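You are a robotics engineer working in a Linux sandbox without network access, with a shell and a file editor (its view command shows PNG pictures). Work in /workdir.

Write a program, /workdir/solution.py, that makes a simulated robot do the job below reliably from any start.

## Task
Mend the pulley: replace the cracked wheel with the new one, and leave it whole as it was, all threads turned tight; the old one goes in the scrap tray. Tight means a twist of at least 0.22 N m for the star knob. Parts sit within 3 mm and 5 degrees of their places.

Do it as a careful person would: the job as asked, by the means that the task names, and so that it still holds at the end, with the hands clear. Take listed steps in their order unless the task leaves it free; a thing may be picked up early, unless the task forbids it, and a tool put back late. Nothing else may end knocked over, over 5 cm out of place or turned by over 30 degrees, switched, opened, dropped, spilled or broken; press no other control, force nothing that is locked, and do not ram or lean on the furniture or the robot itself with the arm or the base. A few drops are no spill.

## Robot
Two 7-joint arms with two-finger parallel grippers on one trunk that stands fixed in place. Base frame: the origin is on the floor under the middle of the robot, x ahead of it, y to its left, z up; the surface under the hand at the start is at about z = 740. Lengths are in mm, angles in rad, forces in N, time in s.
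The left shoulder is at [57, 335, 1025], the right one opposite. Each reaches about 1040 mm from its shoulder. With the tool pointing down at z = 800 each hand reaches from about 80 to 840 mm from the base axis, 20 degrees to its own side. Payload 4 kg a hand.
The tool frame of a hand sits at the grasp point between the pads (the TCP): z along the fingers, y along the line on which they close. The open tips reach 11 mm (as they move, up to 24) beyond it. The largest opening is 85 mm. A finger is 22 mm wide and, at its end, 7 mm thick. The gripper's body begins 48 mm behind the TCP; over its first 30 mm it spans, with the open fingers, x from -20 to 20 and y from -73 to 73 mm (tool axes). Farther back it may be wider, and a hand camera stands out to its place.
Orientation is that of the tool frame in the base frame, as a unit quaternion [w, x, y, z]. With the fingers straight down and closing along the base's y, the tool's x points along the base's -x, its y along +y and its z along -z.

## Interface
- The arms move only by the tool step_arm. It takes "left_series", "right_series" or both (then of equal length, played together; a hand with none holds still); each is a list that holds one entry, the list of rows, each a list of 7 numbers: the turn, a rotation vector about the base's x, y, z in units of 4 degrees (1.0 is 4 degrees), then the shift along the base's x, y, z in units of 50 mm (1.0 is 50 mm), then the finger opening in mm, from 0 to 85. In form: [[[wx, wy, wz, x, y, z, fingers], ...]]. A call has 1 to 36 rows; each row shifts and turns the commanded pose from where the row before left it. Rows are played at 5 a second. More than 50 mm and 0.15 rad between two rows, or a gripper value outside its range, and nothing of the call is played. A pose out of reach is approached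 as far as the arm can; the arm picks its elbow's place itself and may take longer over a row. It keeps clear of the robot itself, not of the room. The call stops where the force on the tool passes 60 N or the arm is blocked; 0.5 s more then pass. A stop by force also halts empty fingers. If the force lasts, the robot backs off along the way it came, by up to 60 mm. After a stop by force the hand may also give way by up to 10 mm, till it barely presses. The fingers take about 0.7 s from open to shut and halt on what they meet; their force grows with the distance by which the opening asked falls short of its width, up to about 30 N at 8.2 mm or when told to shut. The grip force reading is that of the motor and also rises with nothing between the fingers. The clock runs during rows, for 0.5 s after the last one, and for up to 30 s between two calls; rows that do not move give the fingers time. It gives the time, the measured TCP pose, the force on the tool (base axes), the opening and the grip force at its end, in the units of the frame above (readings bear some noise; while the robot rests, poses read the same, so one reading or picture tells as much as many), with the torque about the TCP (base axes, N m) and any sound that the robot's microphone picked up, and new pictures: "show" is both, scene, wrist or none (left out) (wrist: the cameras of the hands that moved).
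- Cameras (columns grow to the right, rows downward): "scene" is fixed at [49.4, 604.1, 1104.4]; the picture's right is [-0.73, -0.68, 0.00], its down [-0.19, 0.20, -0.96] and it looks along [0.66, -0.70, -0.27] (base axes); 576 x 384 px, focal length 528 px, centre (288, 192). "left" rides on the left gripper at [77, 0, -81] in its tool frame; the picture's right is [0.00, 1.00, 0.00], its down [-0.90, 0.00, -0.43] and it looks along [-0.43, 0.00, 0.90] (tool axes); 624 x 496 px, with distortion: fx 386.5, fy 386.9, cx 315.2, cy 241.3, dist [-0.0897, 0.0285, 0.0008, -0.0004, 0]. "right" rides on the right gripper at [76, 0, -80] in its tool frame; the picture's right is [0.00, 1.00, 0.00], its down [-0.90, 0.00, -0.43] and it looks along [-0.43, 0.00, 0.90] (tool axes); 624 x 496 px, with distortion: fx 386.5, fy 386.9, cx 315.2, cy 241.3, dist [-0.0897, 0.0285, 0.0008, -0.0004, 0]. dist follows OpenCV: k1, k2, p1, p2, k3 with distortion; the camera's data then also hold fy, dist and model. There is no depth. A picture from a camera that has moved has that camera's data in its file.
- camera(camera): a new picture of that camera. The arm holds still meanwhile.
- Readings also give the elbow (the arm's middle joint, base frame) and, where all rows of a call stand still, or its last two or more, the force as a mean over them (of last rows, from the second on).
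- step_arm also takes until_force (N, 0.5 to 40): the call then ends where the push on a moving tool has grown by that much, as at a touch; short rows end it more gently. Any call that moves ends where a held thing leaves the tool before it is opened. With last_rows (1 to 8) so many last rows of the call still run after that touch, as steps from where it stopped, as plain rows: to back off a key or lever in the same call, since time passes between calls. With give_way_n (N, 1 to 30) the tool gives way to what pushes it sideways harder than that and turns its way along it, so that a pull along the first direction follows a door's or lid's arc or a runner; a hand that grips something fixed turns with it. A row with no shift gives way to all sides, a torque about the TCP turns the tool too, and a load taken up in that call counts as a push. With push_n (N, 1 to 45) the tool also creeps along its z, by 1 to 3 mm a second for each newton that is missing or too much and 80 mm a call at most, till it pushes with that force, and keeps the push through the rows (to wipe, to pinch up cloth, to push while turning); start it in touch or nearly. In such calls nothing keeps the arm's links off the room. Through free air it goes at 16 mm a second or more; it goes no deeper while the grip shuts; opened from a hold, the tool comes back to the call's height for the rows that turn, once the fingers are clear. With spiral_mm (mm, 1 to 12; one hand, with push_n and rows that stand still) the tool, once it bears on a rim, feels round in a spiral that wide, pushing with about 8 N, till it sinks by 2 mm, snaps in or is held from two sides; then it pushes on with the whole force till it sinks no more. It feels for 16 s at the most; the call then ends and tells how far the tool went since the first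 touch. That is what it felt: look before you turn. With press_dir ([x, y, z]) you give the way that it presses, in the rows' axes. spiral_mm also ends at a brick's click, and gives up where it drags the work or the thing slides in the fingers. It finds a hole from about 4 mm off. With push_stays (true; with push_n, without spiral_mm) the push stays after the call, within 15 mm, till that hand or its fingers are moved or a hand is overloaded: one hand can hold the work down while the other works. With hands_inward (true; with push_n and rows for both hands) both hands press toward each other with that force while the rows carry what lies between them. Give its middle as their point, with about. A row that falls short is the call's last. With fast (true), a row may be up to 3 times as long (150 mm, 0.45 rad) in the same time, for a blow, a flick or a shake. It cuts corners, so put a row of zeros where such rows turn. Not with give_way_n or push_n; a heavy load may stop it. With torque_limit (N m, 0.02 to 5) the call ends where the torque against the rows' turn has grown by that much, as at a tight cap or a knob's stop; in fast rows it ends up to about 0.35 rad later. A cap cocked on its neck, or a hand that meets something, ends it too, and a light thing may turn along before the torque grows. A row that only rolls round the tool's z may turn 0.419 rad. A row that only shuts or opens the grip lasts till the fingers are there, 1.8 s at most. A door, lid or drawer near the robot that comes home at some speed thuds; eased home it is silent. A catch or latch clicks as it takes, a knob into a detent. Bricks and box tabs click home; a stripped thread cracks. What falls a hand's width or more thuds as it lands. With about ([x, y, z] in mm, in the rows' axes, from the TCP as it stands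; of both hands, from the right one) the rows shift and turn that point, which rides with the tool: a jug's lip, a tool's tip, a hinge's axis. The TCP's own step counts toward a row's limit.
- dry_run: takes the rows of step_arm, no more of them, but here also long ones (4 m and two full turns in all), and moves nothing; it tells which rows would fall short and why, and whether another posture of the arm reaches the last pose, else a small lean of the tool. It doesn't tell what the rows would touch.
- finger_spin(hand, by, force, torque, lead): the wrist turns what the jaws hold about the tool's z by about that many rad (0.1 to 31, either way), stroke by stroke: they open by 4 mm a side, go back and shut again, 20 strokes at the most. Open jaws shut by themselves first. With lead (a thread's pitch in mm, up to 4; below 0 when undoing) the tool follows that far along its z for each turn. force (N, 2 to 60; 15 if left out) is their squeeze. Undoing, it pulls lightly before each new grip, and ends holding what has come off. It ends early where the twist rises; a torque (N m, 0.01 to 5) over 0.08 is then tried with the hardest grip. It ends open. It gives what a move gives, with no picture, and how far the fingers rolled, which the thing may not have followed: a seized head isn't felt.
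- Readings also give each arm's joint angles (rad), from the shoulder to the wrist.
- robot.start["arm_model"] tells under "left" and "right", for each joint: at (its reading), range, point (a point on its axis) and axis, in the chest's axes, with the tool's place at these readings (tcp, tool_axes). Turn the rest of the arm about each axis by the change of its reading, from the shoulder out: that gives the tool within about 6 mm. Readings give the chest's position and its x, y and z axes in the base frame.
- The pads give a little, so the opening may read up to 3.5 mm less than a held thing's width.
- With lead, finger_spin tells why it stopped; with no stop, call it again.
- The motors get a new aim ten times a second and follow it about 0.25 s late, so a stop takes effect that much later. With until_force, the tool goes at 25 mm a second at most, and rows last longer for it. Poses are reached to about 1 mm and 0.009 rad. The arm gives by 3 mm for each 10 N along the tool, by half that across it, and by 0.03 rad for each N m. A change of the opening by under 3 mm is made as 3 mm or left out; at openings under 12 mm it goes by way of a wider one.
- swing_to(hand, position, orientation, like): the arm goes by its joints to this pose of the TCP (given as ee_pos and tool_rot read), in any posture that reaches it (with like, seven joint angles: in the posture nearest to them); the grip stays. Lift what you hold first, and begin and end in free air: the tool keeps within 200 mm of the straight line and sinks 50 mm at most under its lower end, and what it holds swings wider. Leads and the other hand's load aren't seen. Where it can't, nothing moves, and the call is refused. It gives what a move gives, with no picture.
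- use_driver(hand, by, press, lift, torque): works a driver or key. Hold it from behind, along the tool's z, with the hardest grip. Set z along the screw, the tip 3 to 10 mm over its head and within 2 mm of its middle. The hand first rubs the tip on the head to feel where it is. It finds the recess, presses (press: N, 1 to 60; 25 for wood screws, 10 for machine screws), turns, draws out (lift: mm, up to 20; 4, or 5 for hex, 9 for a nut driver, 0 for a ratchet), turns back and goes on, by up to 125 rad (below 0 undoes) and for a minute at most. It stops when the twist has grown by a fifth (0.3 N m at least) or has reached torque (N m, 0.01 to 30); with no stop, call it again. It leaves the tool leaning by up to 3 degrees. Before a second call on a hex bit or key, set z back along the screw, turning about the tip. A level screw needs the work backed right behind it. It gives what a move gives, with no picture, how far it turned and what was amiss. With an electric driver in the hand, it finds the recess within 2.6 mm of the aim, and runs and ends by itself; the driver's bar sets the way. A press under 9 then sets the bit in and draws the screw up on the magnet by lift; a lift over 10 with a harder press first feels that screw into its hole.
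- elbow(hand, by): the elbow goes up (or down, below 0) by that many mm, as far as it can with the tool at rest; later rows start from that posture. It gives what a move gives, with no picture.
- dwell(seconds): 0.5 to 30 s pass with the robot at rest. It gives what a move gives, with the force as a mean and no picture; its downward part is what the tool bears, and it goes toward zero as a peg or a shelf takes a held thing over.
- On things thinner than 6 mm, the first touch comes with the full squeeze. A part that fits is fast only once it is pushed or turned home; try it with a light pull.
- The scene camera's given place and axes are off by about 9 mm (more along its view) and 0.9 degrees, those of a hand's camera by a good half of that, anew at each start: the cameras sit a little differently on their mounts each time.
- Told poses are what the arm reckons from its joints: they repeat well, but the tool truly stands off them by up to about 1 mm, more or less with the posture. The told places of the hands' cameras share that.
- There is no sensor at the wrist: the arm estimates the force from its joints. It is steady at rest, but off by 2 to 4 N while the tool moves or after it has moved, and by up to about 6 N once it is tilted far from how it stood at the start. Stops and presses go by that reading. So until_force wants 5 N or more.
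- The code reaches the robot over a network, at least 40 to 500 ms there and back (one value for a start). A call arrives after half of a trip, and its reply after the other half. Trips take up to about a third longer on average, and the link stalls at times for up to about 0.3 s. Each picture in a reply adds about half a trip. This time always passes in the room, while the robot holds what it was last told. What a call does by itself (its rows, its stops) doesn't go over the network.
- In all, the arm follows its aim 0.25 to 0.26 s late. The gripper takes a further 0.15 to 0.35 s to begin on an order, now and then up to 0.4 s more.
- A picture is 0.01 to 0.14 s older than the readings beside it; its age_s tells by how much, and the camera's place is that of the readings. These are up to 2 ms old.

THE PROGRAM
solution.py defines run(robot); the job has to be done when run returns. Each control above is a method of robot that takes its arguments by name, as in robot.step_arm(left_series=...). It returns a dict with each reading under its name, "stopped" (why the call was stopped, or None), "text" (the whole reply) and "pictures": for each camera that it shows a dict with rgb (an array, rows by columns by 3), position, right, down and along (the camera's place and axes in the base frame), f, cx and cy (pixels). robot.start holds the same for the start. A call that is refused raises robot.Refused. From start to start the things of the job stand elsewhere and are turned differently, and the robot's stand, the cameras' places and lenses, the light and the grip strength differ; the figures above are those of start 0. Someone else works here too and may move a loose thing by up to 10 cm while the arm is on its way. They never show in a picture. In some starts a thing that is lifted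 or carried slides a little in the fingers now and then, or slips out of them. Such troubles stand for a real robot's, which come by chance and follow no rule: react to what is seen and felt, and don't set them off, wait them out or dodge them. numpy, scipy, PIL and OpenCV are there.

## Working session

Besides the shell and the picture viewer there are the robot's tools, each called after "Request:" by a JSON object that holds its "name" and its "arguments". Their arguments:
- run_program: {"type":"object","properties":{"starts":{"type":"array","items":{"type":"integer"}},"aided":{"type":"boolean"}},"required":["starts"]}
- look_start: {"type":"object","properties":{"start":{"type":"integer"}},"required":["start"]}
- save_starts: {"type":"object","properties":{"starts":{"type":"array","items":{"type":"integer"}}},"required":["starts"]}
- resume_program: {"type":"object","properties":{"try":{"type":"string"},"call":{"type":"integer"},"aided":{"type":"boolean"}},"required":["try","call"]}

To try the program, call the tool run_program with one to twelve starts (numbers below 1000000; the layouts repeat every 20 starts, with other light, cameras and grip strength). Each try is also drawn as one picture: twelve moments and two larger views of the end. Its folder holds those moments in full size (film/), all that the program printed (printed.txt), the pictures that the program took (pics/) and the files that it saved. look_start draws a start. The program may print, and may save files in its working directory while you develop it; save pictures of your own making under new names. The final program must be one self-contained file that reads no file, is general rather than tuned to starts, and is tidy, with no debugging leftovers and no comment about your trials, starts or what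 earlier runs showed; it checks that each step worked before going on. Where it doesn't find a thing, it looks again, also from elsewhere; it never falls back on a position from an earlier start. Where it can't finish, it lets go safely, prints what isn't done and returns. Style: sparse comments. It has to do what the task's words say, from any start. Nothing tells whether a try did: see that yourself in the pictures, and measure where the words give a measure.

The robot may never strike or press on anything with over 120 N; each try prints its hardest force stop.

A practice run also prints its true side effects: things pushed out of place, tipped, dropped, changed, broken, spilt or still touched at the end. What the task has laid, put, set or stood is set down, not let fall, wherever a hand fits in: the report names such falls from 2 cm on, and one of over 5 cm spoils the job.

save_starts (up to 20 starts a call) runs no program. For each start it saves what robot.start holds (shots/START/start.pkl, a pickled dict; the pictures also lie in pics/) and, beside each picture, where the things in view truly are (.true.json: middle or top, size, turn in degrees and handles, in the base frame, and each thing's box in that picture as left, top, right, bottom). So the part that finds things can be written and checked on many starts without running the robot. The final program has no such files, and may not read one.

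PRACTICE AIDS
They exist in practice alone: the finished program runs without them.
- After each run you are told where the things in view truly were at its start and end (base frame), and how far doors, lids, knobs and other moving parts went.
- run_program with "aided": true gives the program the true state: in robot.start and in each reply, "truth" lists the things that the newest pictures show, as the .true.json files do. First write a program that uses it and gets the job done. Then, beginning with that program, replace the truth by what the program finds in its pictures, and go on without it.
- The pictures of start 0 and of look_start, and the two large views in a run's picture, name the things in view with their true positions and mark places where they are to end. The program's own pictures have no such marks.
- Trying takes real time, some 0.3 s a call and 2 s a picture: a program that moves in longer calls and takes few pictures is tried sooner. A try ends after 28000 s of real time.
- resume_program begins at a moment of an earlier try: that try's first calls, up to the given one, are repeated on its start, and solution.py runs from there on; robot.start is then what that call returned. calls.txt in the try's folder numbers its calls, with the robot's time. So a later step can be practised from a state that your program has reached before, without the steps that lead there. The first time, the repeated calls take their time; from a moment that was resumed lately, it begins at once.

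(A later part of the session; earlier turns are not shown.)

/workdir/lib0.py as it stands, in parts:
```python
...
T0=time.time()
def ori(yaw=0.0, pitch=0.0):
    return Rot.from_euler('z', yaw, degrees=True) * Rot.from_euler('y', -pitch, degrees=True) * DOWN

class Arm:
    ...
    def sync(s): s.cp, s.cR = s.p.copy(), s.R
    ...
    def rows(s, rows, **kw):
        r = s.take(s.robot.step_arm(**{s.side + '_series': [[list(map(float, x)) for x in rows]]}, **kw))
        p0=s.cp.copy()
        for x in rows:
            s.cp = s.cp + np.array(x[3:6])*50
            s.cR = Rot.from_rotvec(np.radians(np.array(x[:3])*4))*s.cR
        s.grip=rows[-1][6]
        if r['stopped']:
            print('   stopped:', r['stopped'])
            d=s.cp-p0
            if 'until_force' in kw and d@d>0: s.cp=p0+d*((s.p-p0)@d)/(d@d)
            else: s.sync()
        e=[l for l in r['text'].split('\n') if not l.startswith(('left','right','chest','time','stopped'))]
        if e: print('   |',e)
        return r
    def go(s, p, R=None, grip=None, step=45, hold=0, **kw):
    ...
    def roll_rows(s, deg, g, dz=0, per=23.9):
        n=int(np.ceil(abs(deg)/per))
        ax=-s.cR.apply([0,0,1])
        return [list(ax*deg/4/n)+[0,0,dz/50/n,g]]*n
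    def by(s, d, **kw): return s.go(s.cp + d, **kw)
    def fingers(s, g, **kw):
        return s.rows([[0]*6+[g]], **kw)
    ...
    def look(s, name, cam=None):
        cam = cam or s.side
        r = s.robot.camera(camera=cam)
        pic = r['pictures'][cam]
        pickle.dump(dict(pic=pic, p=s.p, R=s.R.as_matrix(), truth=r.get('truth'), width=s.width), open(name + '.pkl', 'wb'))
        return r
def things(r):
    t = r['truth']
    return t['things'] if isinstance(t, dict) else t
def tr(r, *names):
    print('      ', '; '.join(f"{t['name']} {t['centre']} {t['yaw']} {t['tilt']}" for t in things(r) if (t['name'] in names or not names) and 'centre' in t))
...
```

View /workdir/view/a.png

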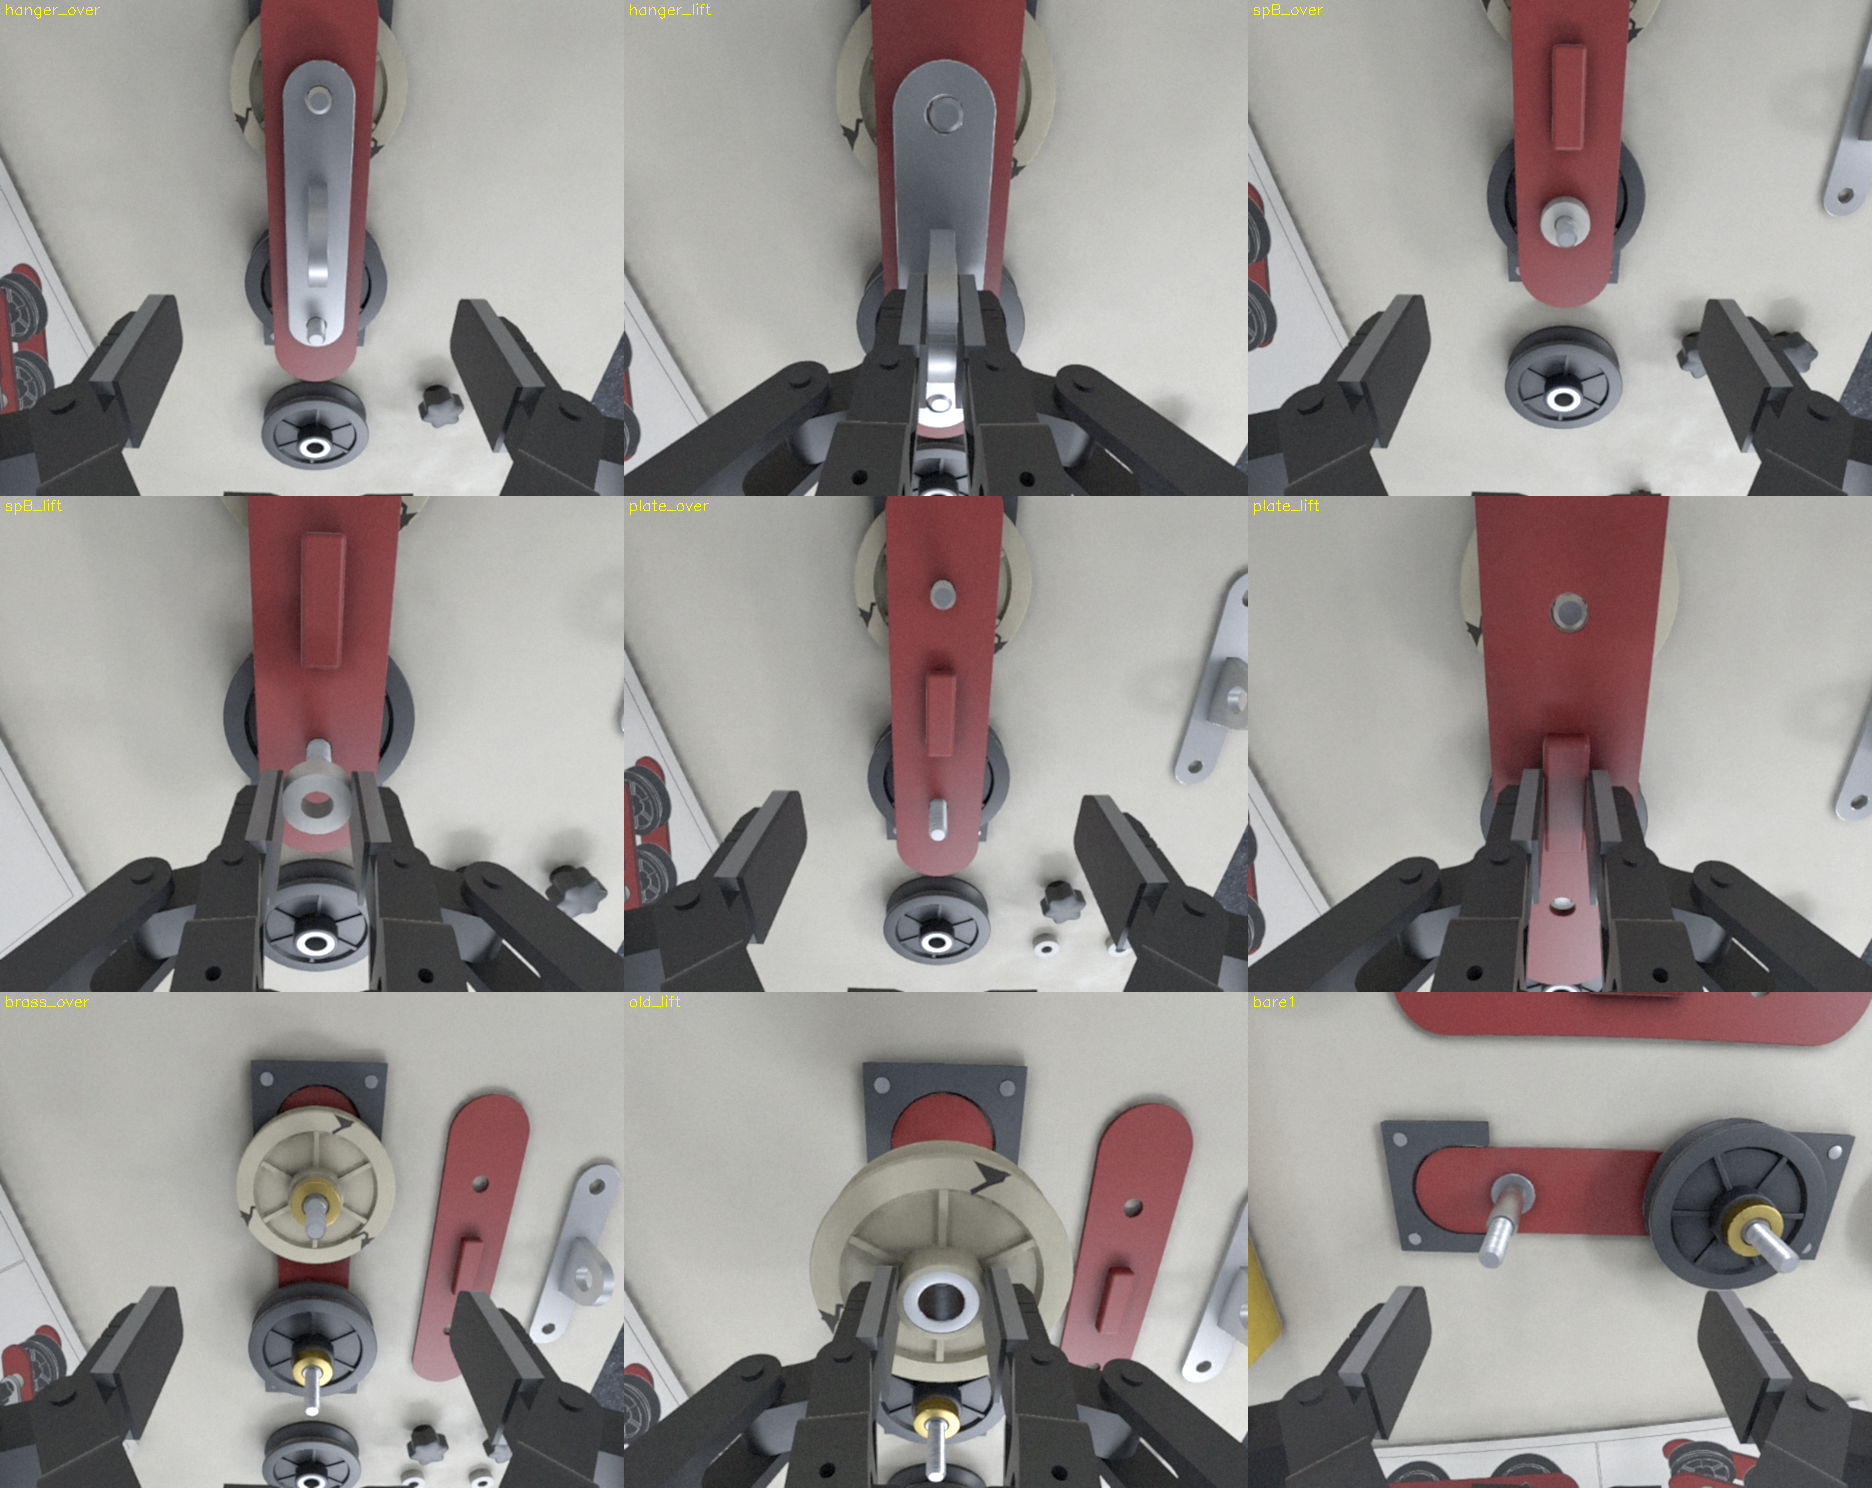

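View /workdir/view/b.png

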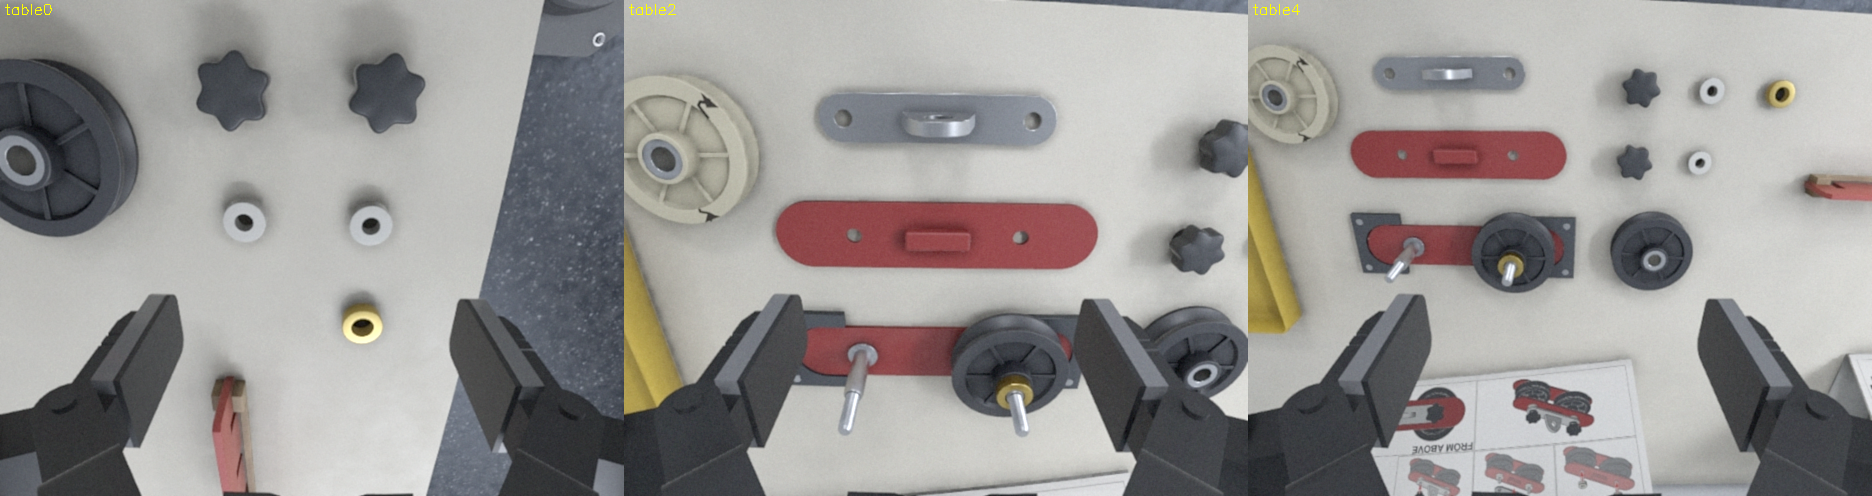

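```bash
cd /workdir && tail -1 runs/006_start0/calls.txt && cat > exp.py <<'E'
def ext(w): return np.interp(w,[0,10,24,32,40,50,60,85],[23.4,23.8,23.4,22.8,22,20.5,18.3,10.8])
Z=[0]*6
def lg(A,tag): print(tag,'rt %.0f'%(time.time()-T0),'t',A.r['time'],'p',A.p,'f',A.f,'tz',A.tq[2],'w',A.width)
def pick(A,xy,z,w,name):
    A.go([*A.cp[:2],890]);A.sync();A.go([*xy,890],ori(90),grip=w+14); A.go([*xy,z+30]); A.go([*xy,z]); A.fingers(0); lg(A,'grip '+name); r=A.look(name+'_grip')
    A.go([*xy,890])
def insert(A,xy,bot,seat,name,tn,offs=((0,2.5),(0,1.5),(1.5,0),(0,-1.5),(0,2.5))):
    for k,o in enumerate(offs):
        p=np.array(xy)+o
        if k==0: A.go([*p,A.cp[2]])
        A.go([*p,819+bot+6]); r=A.look(name+'_ins%d'%k); tr(r,tn,'pulley frame')
        r=A.go([*p,seat+bot-3],step=3,until_force=8); print('  off',o,'e',A.p[:2]-xy,'bottom at %.1f'%(A.p[2]-bot),'f',A.f); tr(r,tn,'pulley frame')
        if k<len(offs)-1: A.go([*p,819+bot+6],step=15)
    for k in range(2):
      if A.p[2]-bot>seat+2:
        r=A.rows([Z+[0]]*2,push_n=9,spiral_mm=4); A.sync(); lg(A,'spiral'); tr(r,tn,'pulley frame')
        r=A.go([*A.cp[:2],seat+bot-3],step=3,until_force=8); lg(A,'down')
    r=A.fingers(A.width+14); A.by([0,0,50]); r=A.look(name+'_done'); tr(r,tn,'pulley frame')
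def run(robot):
    L = Arm(robot,'left')
    pick(L,[643,301],762.5+23,28,'new'); insert(L,[645,33],45.5,748,'new','wheel')
    pick(L,[470,411],741.5+23.4,25,'brass'); insert(L,[645,33],24.9,780,'brass','thrust ring')
    pick(L,[540,91],745.2+23.8,14,'plate'); insert(L,[645,91],29,790,'plate','side plate')
    pick(L,[470,341],741.5+23.4,23,'spA'); insert(L,[645,33],24.9,794,'spA','spacer')
    pick(L,[541,341],741.5+23.4,23,'spB'); insert(L,[645,149],24.9,794,'spB','spacer',offs=[(0,0)])
    pick(L,[461,90],749+23.8,8,'hanger'); insert(L,[645,91],32.8,803,'hanger','hanger')
    pick(L,[470,271],771,35,'knobA')
    L.go([645,33,890]); L.rows(L.roll_rows(200,0)); L.go([645,33,856]); L.look('knob_over'); r=L.go([645,33,840],step=2,until_force=8); lg(L,'knob down'); tr(r,'star knob','pulley frame')
E
sed -i "s/print('   stopped:', r\['stopped'\])/print('   stopped:', r['stopped'][:200]) if 'as much as was asked' not in r['stopped'] else print('   touch')/" lib0.py
cat lib0.py exp.py > solution.py
```

```text
187 373.1 s camera
```

Request:
{"name": "resume_program", "arguments": {"try": "006_start0", "call": 187, "aided": true}}

```text
start 0: the program ran to its end; ended at 638 s after 186 calls; force stops 0; side effects: pb knob1 is still touched; picture: runs/007_start0/film.png
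truly, at the start (base frame, mm): side plate middle [645.0, 90.0, 796.0], turned -90.0 degrees; hanger middle [645.0, 90.0, 824.0], turned -90.0 degrees; wheel middle [645.0, 148.0, 764.0], turned -90.0 degrees; spacer middle [645.0, 148.0, 798.0], turned -90.0 degrees; wheel middle [643.0, 301.0, 756.0], turned -154.0 degrees; spacer middle [645.0, 32.0, 798.0], turned -90.0 degrees; star knob middle [645.0, 148.0, 819.0], turned -90.0 degrees; star knob middle [645.0, 32.0, 819.0], turned -90.0 degrees; cracked wheel middle [645.0, 32.0, 764.0], turned -90.0 degrees; scrap tray top [640.0, -200.0, 744.0], turned -90.0 degrees; scrap tray middle [640.0, -200.0, 757.0], turned -90.0 degrees; pulley frame middle [645.0, 90.0, 780.0], turned -90.0 degrees; locking comb middle [560.0, 545.0, 763.0], turned 0.0 degrees
truly, at the end (base frame, mm): side plate middle [645.0, 90.0, 796.0], turned -90.0 degrees; hanger middle [645.0, 91.0, 824.0], turned -90.0 degrees; wheel middle [644.0, 148.0, 764.0], turned -90.0 degrees; spacer middle [645.0, 147.0, 798.0], turned -81.0 degrees; wheel middle [645.0, 32.0, 764.0], turned -156.0 degrees; spacer middle [645.0, 31.0, 798.0], turned -90.0 degrees; star knob middle [541.0, 271.0, 752.0], turned -128.0 degrees; star knob middle [645.0, 32.0, 828.0], turned 69.0 degrees; cracked wheel middle [481.0, -70.0, 756.0], turned -90.0 degrees; scrap tray top [640.0, -200.0, 744.0], turned -90.0 degrees; pulley frame middle [645.0, 90.0, 780.0], turned -90.0 degrees; scrap tray middle [640.0, -200.0, 757.0], turned -90.0 degrees; leaflet middle [936.0, 106.0, 873.0], turned -80.0 degrees
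.0, 31.0, 798.0] -90.0 0; pulley frame [644.0, 90.0, 780.0] -90.0 0
  off (0, 0) e [-0.3 -0.4] bottom at 793.5 f [-1.   2.   5.7]
       spacer [644.0, 148.0, 798.0] -89.0 0; spacer [644.0, 31.0, 798.0] -90.0 0; pulley frame [644.0, 90.0, 780.0] -90.0 0
       spacer [644.0, 148.0, 798.0] -89.0 0; spacer [644.0, 31.0, 798.0] -90.0 0; pulley frame [644.0, 90.0, 780.0] -90.0 0
grip hanger rt 822 t 585.9 p [461.8  90.  773.3] f [ 0.8 -0.1  0. ] tz 0.19 w 7.9
       hanger [645.0, 93.0, 846.0] -90.0 0; pulley frame [644.0, 90.0, 780.0] -90.0 0
   touch
  off (0, 2.5) e [0.8 1.9] bottom at 819.5 f [-1.   2.   2.5]
       hanger [645.0, 93.0, 840.0] -90.0 0; pulley frame [644.0, 90.0, 780.0] -90.0 0
       hanger [645.0, 92.0, 845.0] -90.0 0; pulley frame [644.0, 90.0, 780.0] -90.0 0
  off (0, 1.5) e [ 0.1 -0.4] bottom at 802.9 f [-1.1 -0.6  4.9]
       hanger [645.0, 90.0, 824.0] -90.0 0; pulley frame [644.0, 90.0, 780.0] -90.0 0
       hanger [647.0, 90.0, 845.0] -90.0 0; pulley frame [644.0, 90.0, 780.0] -90.0 0
   touch
  off (1.5, 0) e [ 2.1 -0.8] bottom at 819.5 f [-0.2  1.7  2.8]
       hanger [647.0, 90.0, 840.0] -90.0 0; pulley frame [644.0, 90.0, 780.0] -90.0 0
       hanger [645.0, 89.0, 846.0] -90.0 0; pulley frame [644.0, 90.0, 780.0] -90.0 0
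   touch
  off (0, -1.5) e [-0.2 -1.3] bottom at 803.2 f [-0.5  0.2  0.4]
       hanger [645.0, 89.0, 824.0] -90.0 0; pulley frame [645.0, 90.0, 780.0] -90.0 0
       hanger [645.0, 93.0, 845.0] -90.0 0; pulley frame [645.0, 90.0, 780.0] -90.0 0
   touch
  off (0, 2.5) e [0.9 1.4] bottom at 819.5 f [ 1.3 -0.1  2.5]
       hanger [646.0, 92.0, 840.0] -90.0 0; pulley frame [645.0, 90.0, 780.0] -90.0 0
   stopped: stopped in row 2 (left hand): it sank and bears again, or is held from two sides; the commanded pose is now the measured one
   | ['the left tool went since the first touch: [-1.0, -1.7, -16.6]']
spiral rt 890 t 613.6 p [644.8  90.7 835.9] f [0.5 2.3 2. ] tz 0.2 w 7.9
       hanger [644.0, 90.0, 824.0] -90.0 0; pulley frame [644.0, 90.0, 780.0] -90.0 0
down rt 896 t 614.6 p [644.8  90.6 835.9] f [-0.9  3.1  6.5] tz 0.21 w 7.9
       hanger [644.0, 91.0, 824.0] -90.0 0; pulley frame [644.0, 90.0, 780.0] -90.0 0
grip knobA rt 908 t 625.5 p [470.5 269.9 771.4] f [1.  1.1 2.2] tz 0.39 w 34.3
   touch
knob down rt 926 t 637.7 p [644.3  32.2 846.7] f [-0.9  0.2  1.1] tz 0.13 w 34.3
       star knob [541.0, 271.0, 752.0] -128.0 0; star knob [645.0, 32.0, 828.0] 69.0 0; pulley frame [645.0, 90.0, 780.0] -90.0 0
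```

```bash
cd /workdir; cat runs/007*/printed.txt | cut -c1-260 | sed 's/pulley frame/pf/; s/star knob/k/g; s/\.0//g' | grep -v touch$ | awk '/off/{print; getline; print; next} !/^       /{print}'
```

```text
grip new rt 584 t 380.6 p [642.1 301.5 785.6] f [0.3 1.5 2.1] tz 0.21 w 29.5
  off (0, 2.5) e [-0.7  2.6] bottom at 789.6 f [0.5 0.5 2.2]
       wheel [645, 149, 764] -90 0; wheel [644, 35, 806] -154 0; pf [645, 91, 780] -90 0
  off (0, 1.5) e [-0.6  2.2] bottom at 789.5 f [0.5 0.9 1.6]
       wheel [645, 149, 764] -90 0; wheel [644, 35, 806] -154 1; pf [645, 91, 780] -90 0
  off (1.5, 0) e [0.2 0.3] bottom at 748 f [0.8 1.5 7.2]
       wheel [645, 149, 764] -90 0; wheel [645, 33, 764] -154 0; pf [645, 91, 780] -90 0
  off (0, -1.5) e [-0.6 -1.3] bottom at 789.5 f [-0.8  2.1  2. ]
       wheel [645, 149, 764] -90 0; wheel [644, 31, 806] -154 1; pf [645, 91, 780] -90 0
  off (0, 2.5) e [-0.8  2.9] bottom at 789.6 f [-0.8  1.   1.4]
       wheel [645, 149, 764] -90 0; wheel [644, 35, 806] -155 0; pf [645, 91, 780] -90 0
   stopped: stopped in row 2 (left hand): it sank and bears again, or is held from two sides; the commanded pose is now the measured one
   | ['the left tool went since the first touch: [0.8, -3.1, -41.9]']
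spiral rt 630 t 421.2 p [645.   32.7 793.1] f [-0.1  1.8  2. ] tz 0.18 w 29.3
down rt 631 t 422 p [645.1  32.8 793. ] f [-1.1  2.4  5.4] tz 0.17 w 29.3
grip brass rt 639 t 433.5 p [470.8 412.2 765. ] f [-0.1  0.3  3.3] tz 0.17 w 24.7
  off (0, 2.5) e [0.6 3.7] bottom at 789.3 f [ 0.2 -1.   0.8]
       thrust ring [645, 149, 784] -90 0; thrust ring [645, 36, 794] -90 0; pf [645, 91, 780] -90 0
  off (0, 1.5) e [1.4 3.3] bottom at 789.5 f [-0.2  1.2  2.4]
       thrust ring [645, 149, 784] -90 0; thrust ring [646, 35, 794] -90 0; pf [645, 91, 780] -90 0
  off (1.5, 0) e [2.7 1.6] bottom at 789.3 f [0.7 1.9 2.2]
       thrust ring [645, 149, 784] -90 0; thrust ring [648, 34, 794] -90 0; pf [645, 91, 780] -90 0
  off (0, -1.5) e [ 1.3 -0.4] bottom at 789.1 f [ 1.  -0.4  2.2]
       thrust ring [645, 149, 784] -90 0; thrust ring [646, 32, 794] -90 0; pf [645, 91, 780] -90 0
  off (0, 2.5) e [1.4 3.6] bottom at 789.3 f [0.9 1.4 3.5]
       thrust ring [645, 149, 784] -90 0; thrust ring [646, 35, 794] -90 0; pf [645, 91, 780] -90 0
   stopped: stopped in row 2 (left hand): it sank and bears again, or is held from two sides; the commanded pose is now the measured one
   | ['the left tool went since the first touch: [-2.5, -2.1, -9.8]']
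spiral rt 686 t 471.4 p [644.1  34.1 804.4] f [ 0.2 -0.9  1.7] tz 0.36 w 24.7
down rt 687 t 472.2 p [644.1  34.1 804.4] f [-0.7 -0.3  4.2] tz 0.36 w 24.7
grip plate rt 694 t 481.7 p [539.9  91.3 769.9] f [0.4 0.9 1.2] tz 07 w 13.9
  off (0, 2.5) e [-0.3  0.9] bottom at 790.5 f [ 0.6 -1.5  1.2]
       side plate [645, 91, 796] -90 0; pf [645, 91, 780] -90 0
  off (0, 1.5) e [0.2 0.8] bottom at 790.4 f [0.5 0.7 2.3]
       side plate [645, 91, 796] -90 0; pf [645, 91, 780] -90 0
  off (1.5, 0) e [ 0.7 -0.3] bottom at 818.3 f [-0.6  3.3 -2.7]
       side plate [646, 91, 824] -90 1; pf [645, 91, 780] -90 0
  off (0, -1.5) e [-0.5 -1. ] bottom at 790.6 f [ 0.8  1.5 -0.4]
       side plate [644, 90, 796] -90 0; pf [645, 90, 780] -90 0
  off (0, 2.5) e [0.2 2.9] bottom at 819.9 f [ 1.8  2.  -0.5]
       side plate [645, 93, 826] -90 0; pf [644, 90, 780] -90 0
   stopped: stopped in row 2 (left hand): it sank and bears again, or is held from two sides; the commanded pose is now the measured one
   | ['the left tool went since the first touch: [-0.6, -3.1, -29.6]']
spiral rt 738 t 515.5 p [644.8  90.6 819.1] f [-0.7  1.6 -0.3] tz 0.28 w 13.9
down rt 739 t 516.5 p [645.   90.7 819.1] f [-2.1  2.3  4.9] tz 0.24 w 13.9
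grip spA rt 748 t 527.5 p [470.  341.2 765.4] f [0.1 1.7 2.3] tz 06 w 22.8
  off (0, 2.5) e [0.9 2.7] bottom at 819.2 f [0.8 0.  2.5]
       spacer [541, 341, 744] -89 0; spacer [646, 36, 824] -90 0; pf [644, 90, 780] -90 0
  off (0, 1.5) e [0.6 1.5] bottom at 819.2 f [0.7 2.6 2.6]
       spacer [541, 341, 744] -89 0; spacer [645, 35, 824] -90 0; pf [644, 90, 780] -90 0
  off (1.5, 0) e [2.  0.1] bottom at 819.2 f [0.  1.6 3.5]
       spacer [541, 341, 744] -89 0; spacer [647, 33, 824] -90 0; pf [644, 90, 780] -90 0
  off (0, -1.5) e [ 0.4 -1.5] bottom at 793.8 f [-0.3  1.6  5.1]
       spacer [541, 341, 744] -89 0; spacer [645, 32, 798] -90 0; pf [645, 90, 780] -90 0
  off (0, 2.5) e [1.6 2.6] bottom at 819 f [1.3 2.  2.7]
       spacer [541, 341, 744] -89 0; spacer [646, 36, 824] -90 0; pf [645, 90, 780] -90 0
   stopped: stopped in row 2 (left hand): it sank and bears again, or is held from two sides; the commanded pose is now the measured one
   | ['the left tool went since the first touch: [-2.5, -4.4, -25.5]']
spiral rt 793 t 557.2 p [643.9  31.  818.7] f [0.9 1.6 1. ] tz 0.34 w 22.8
down rt 794 t 558 p [644.2  30.8 818.7] f [-0.4  2.2  4.5] tz 0.36 w 22.8
grip spB rt 803 t 568.7 p [541.  340.9 764.8] f [0.1 0.9 0.7] tz 0.24 w 22.8
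  off (0, 0) e [-0.3 -0.4] bottom at 793.5 f [-1.   2.   5.7]
       spacer [644, 148, 798] -89 0; spacer [644, 31, 798] -90 0; pf [644, 90, 780] -90 0
grip hanger rt 822 t 585.9 p [461.8  90.  773.3] f [ 0.8 -0.1  0. ] tz 0.19 w 7.9
  off (0, 2.5) e [0.8 1.9] bottom at 819.5 f [-1.   2.   2.5]
       hanger [645, 93, 840] -90 0; pf [644, 90, 780] -90 0
  off (0, 1.5) e [ 0.1 -0.4] bottom at 802.9 f [-1.1 -0.6  4.9]
       hanger [645, 90, 824] -90 0; pf [644, 90, 780] -90 0
  off (1.5, 0) e [ 2.1 -0.8] bottom at 819.5 f [-0.2  1.7  2.8]
       hanger [647, 90, 840] -90 0; pf [644, 90, 780] -90 0
  off (0, -1.5) e [-0.2 -1.3] bottom at 803.2 f [-0.5  0.2  0.4]
       hanger [645, 89, 824] -90 0; pf [645, 90, 780] -90 0
  off (0, 2.5) e [0.9 1.4] bottom at 819.5 f [ 1.3 -0.1  2.5]
       hanger [646, 92, 840] -90 0; pf [645, 90, 780] -90 0
   stopped: stopped in row 2 (left hand): it sank and bears again, or is held from two sides; the commanded pose is now the measured one
   | ['the left tool went since the first touch: [-1, -1.7, -16.6]']
spiral rt 890 t 613.6 p [644.8  90.7 835.9] f [0.5 2.3 2. ] tz 0.2 w 7.9
down rt 896 t 614.6 p [644.8  90.6 835.9] f [-0.9  3.1  6.5] tz 0.21 w 7.9
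grip knobA rt 908 t 625.5 p [470.5 269.9 771.4] f [1.  1.1 2.2] tz 0.39 w 34.3
knob down rt 926 t 637.7 p [644.3  32.2 846.7] f [-0.9  0.2  1.1] tz 0.13 w 34.3
```

```bash
cd /workdir && cat >> lib0.py <<'E'
Z=[0]*6
SH={'left':np.array([60,330,1025.]),'right':np.array([60,-330,1025.])}
def azim(A,p): d=np.asarray(p)[:2]-SH[A.side][:2]; return np.degrees(np.arctan2(d[1],d[0]))
def lean_for(A,p,reach=718):
    d=np.asarray(p,float)-SH[A.side]; h=np.hypot(*d[:2])
    for a in np.radians(np.arange(0,60,.5)):
        if np.hypot(h-309.5*np.sin(a),d[2]+309.5*np.cos(a))<=reach: break
    return np.array([d[1],-d[0],0])/h*a
def mv(A,p,yaw=None,grip=None,reach=718,lean=None,step=45,**kw):
    if not hasattr(A,'yaw'): A.yaw=0.; A.lean=np.zeros(3)
    yaw=A.yaw if yaw is None else yaw
    lean=lean_for(A,p,reach) if lean is None else lean
    g=A.grip if grip is None else grip
    d=np.asarray(p,float)-A.cp
    n=int(max(1,np.ceil(np.linalg.norm(d)/step),np.ceil((np.radians(abs(yaw-A.yaw))+np.linalg.norm(lean-A.lean))/.135)))
    rows=[];R0=A.cR
    for k in range(1,n+1):
        R=Rot.from_rotvec(A.lean+(lean-A.lean)*k/n)*ori(A.yaw+(yaw-A.yaw)*k/n)
        rows.append(list(np.degrees((R*R0.inv()).as_rotvec())/4)+list(d/n/50)+[g]);R0=R
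    A.yaw,A.lean=yaw,lean
    while rows:
        r=A.rows(rows[:36],**kw); rows=rows[36:]
        if r['stopped']: break
    return r
def find(r,name,ztop=9999):
    return [np.array(t['centre']) for t in things(r) if t['name']==name and 'centre' in t and t['centre'][2]<ztop]
def lg(A,tag): print(tag,'rt %.0f'%(time.time()-T0),'t',A.r['time'],'p',A.p,'e',A.p-A.cp,'f',A.f,'tz',A.tq[2],'w',A.width,'gf',A.r[A.side+'_grasp_force'],'q',A.q[[2,3,6]])
E
cat > exp.py <<'E'
def run(robot):
    L, R = Arm(robot,'left'), Arm(robot,'right')
    print('abs',time.time())
    c=find(robot.start,'side plate')[0]; w=find(robot.start,'wheel',760)[0]; print('pulley',c,'wheel',w)
    def wheel(r):
        t=[t for t in things(r) if t['name']=='wheel' and np.hypot(t['centre'][0]-c[0],t['centre'][1]-c[1]-58)>5]
        return (np.array(t[0]['centre']),t[0]['yaw'],t[0]['tilt']) if t else (np.zeros(3),0,0)
    for A,s in ((R,-1),(L,1)):
        if s<0: mv(L,[c[0]-150,c[1]+260,1030]); L.look('ov_l')
        p=c+[0,s*30,0]; f=azim(A,p)
        mv(A,[c[0]-130,c[1]+s*80,1000],max(0,f-10)); A.look('ov_'+A.side)
        for k,(y,z) in enumerate([(0,880),(90,900),(180,880),(270,900)]):
            mv(A,[p[0]-(30 if y==180 else 0),p[1],z],f+y); lg(A,'cal'); r=A.look('cal_%s%d'%(A.side,k))
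        mv(A,[c[0]-120,c[1]+s*60,900],90)
        if s<0: mv(R,[420,-380,1000],0); R.look('ov_r')
    r=L.look('x')
    for i in range(2):
        y=azim(L,w); mv(L,[w[0],w[1],860],y); r=L.look('wheel%d'%i); w=wheel(r)[0]; print('wheel',w)
    lean=lean_for(L,[w[0],w[1],830]); a=np.linalg.norm(lean)
    zt=Rot.from_rotvec(lean).apply([0,0,-1])
    p=np.array([w[0],w[1],762.5+11*np.sin(a)])-23*zt
    mv(L,p+[0,0,30],lean=lean,grip=50); r=mv(L,p,lean=lean,step=5,until_force=10); print('wheel',wheel(r)); r=L.fingers(0); lg(L,'grip'); L.look('grip')
    rel=lambda r:(L.R.inv().apply(wheel(r)[0]-L.p),wheel(r)[1:])
    print(rel(r))
    q=np.array([c[0]-150,c[1]+230,p[2]])
    for k in range(4):
        for t in ([*L.cp[:2],p[2]+100],q+[0,-130*(k%2==0),100],q+[0,-130*(k%2==0),15]):
            r=mv(L,t,lean=lean); print('t',r['time'],'w',L.width,r['left_grasp_force'],rel(r))
        L.look('held%d'%k)
        r=mv(L,L.cp-[0,0,18],lean=lean,step=3,until_force=8); lg(L,'down'); L.fingers(45); r=L.fingers(0); print(rel(r))
        if L.width<5: break
    L.fingers(50); mv(L,L.cp+[0,0,80]); L.look('end'); lg(L,'end')
    print('abs',time.time())
E
cat lib0.py exp.py > solution.py
```

```text
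(no output)
```

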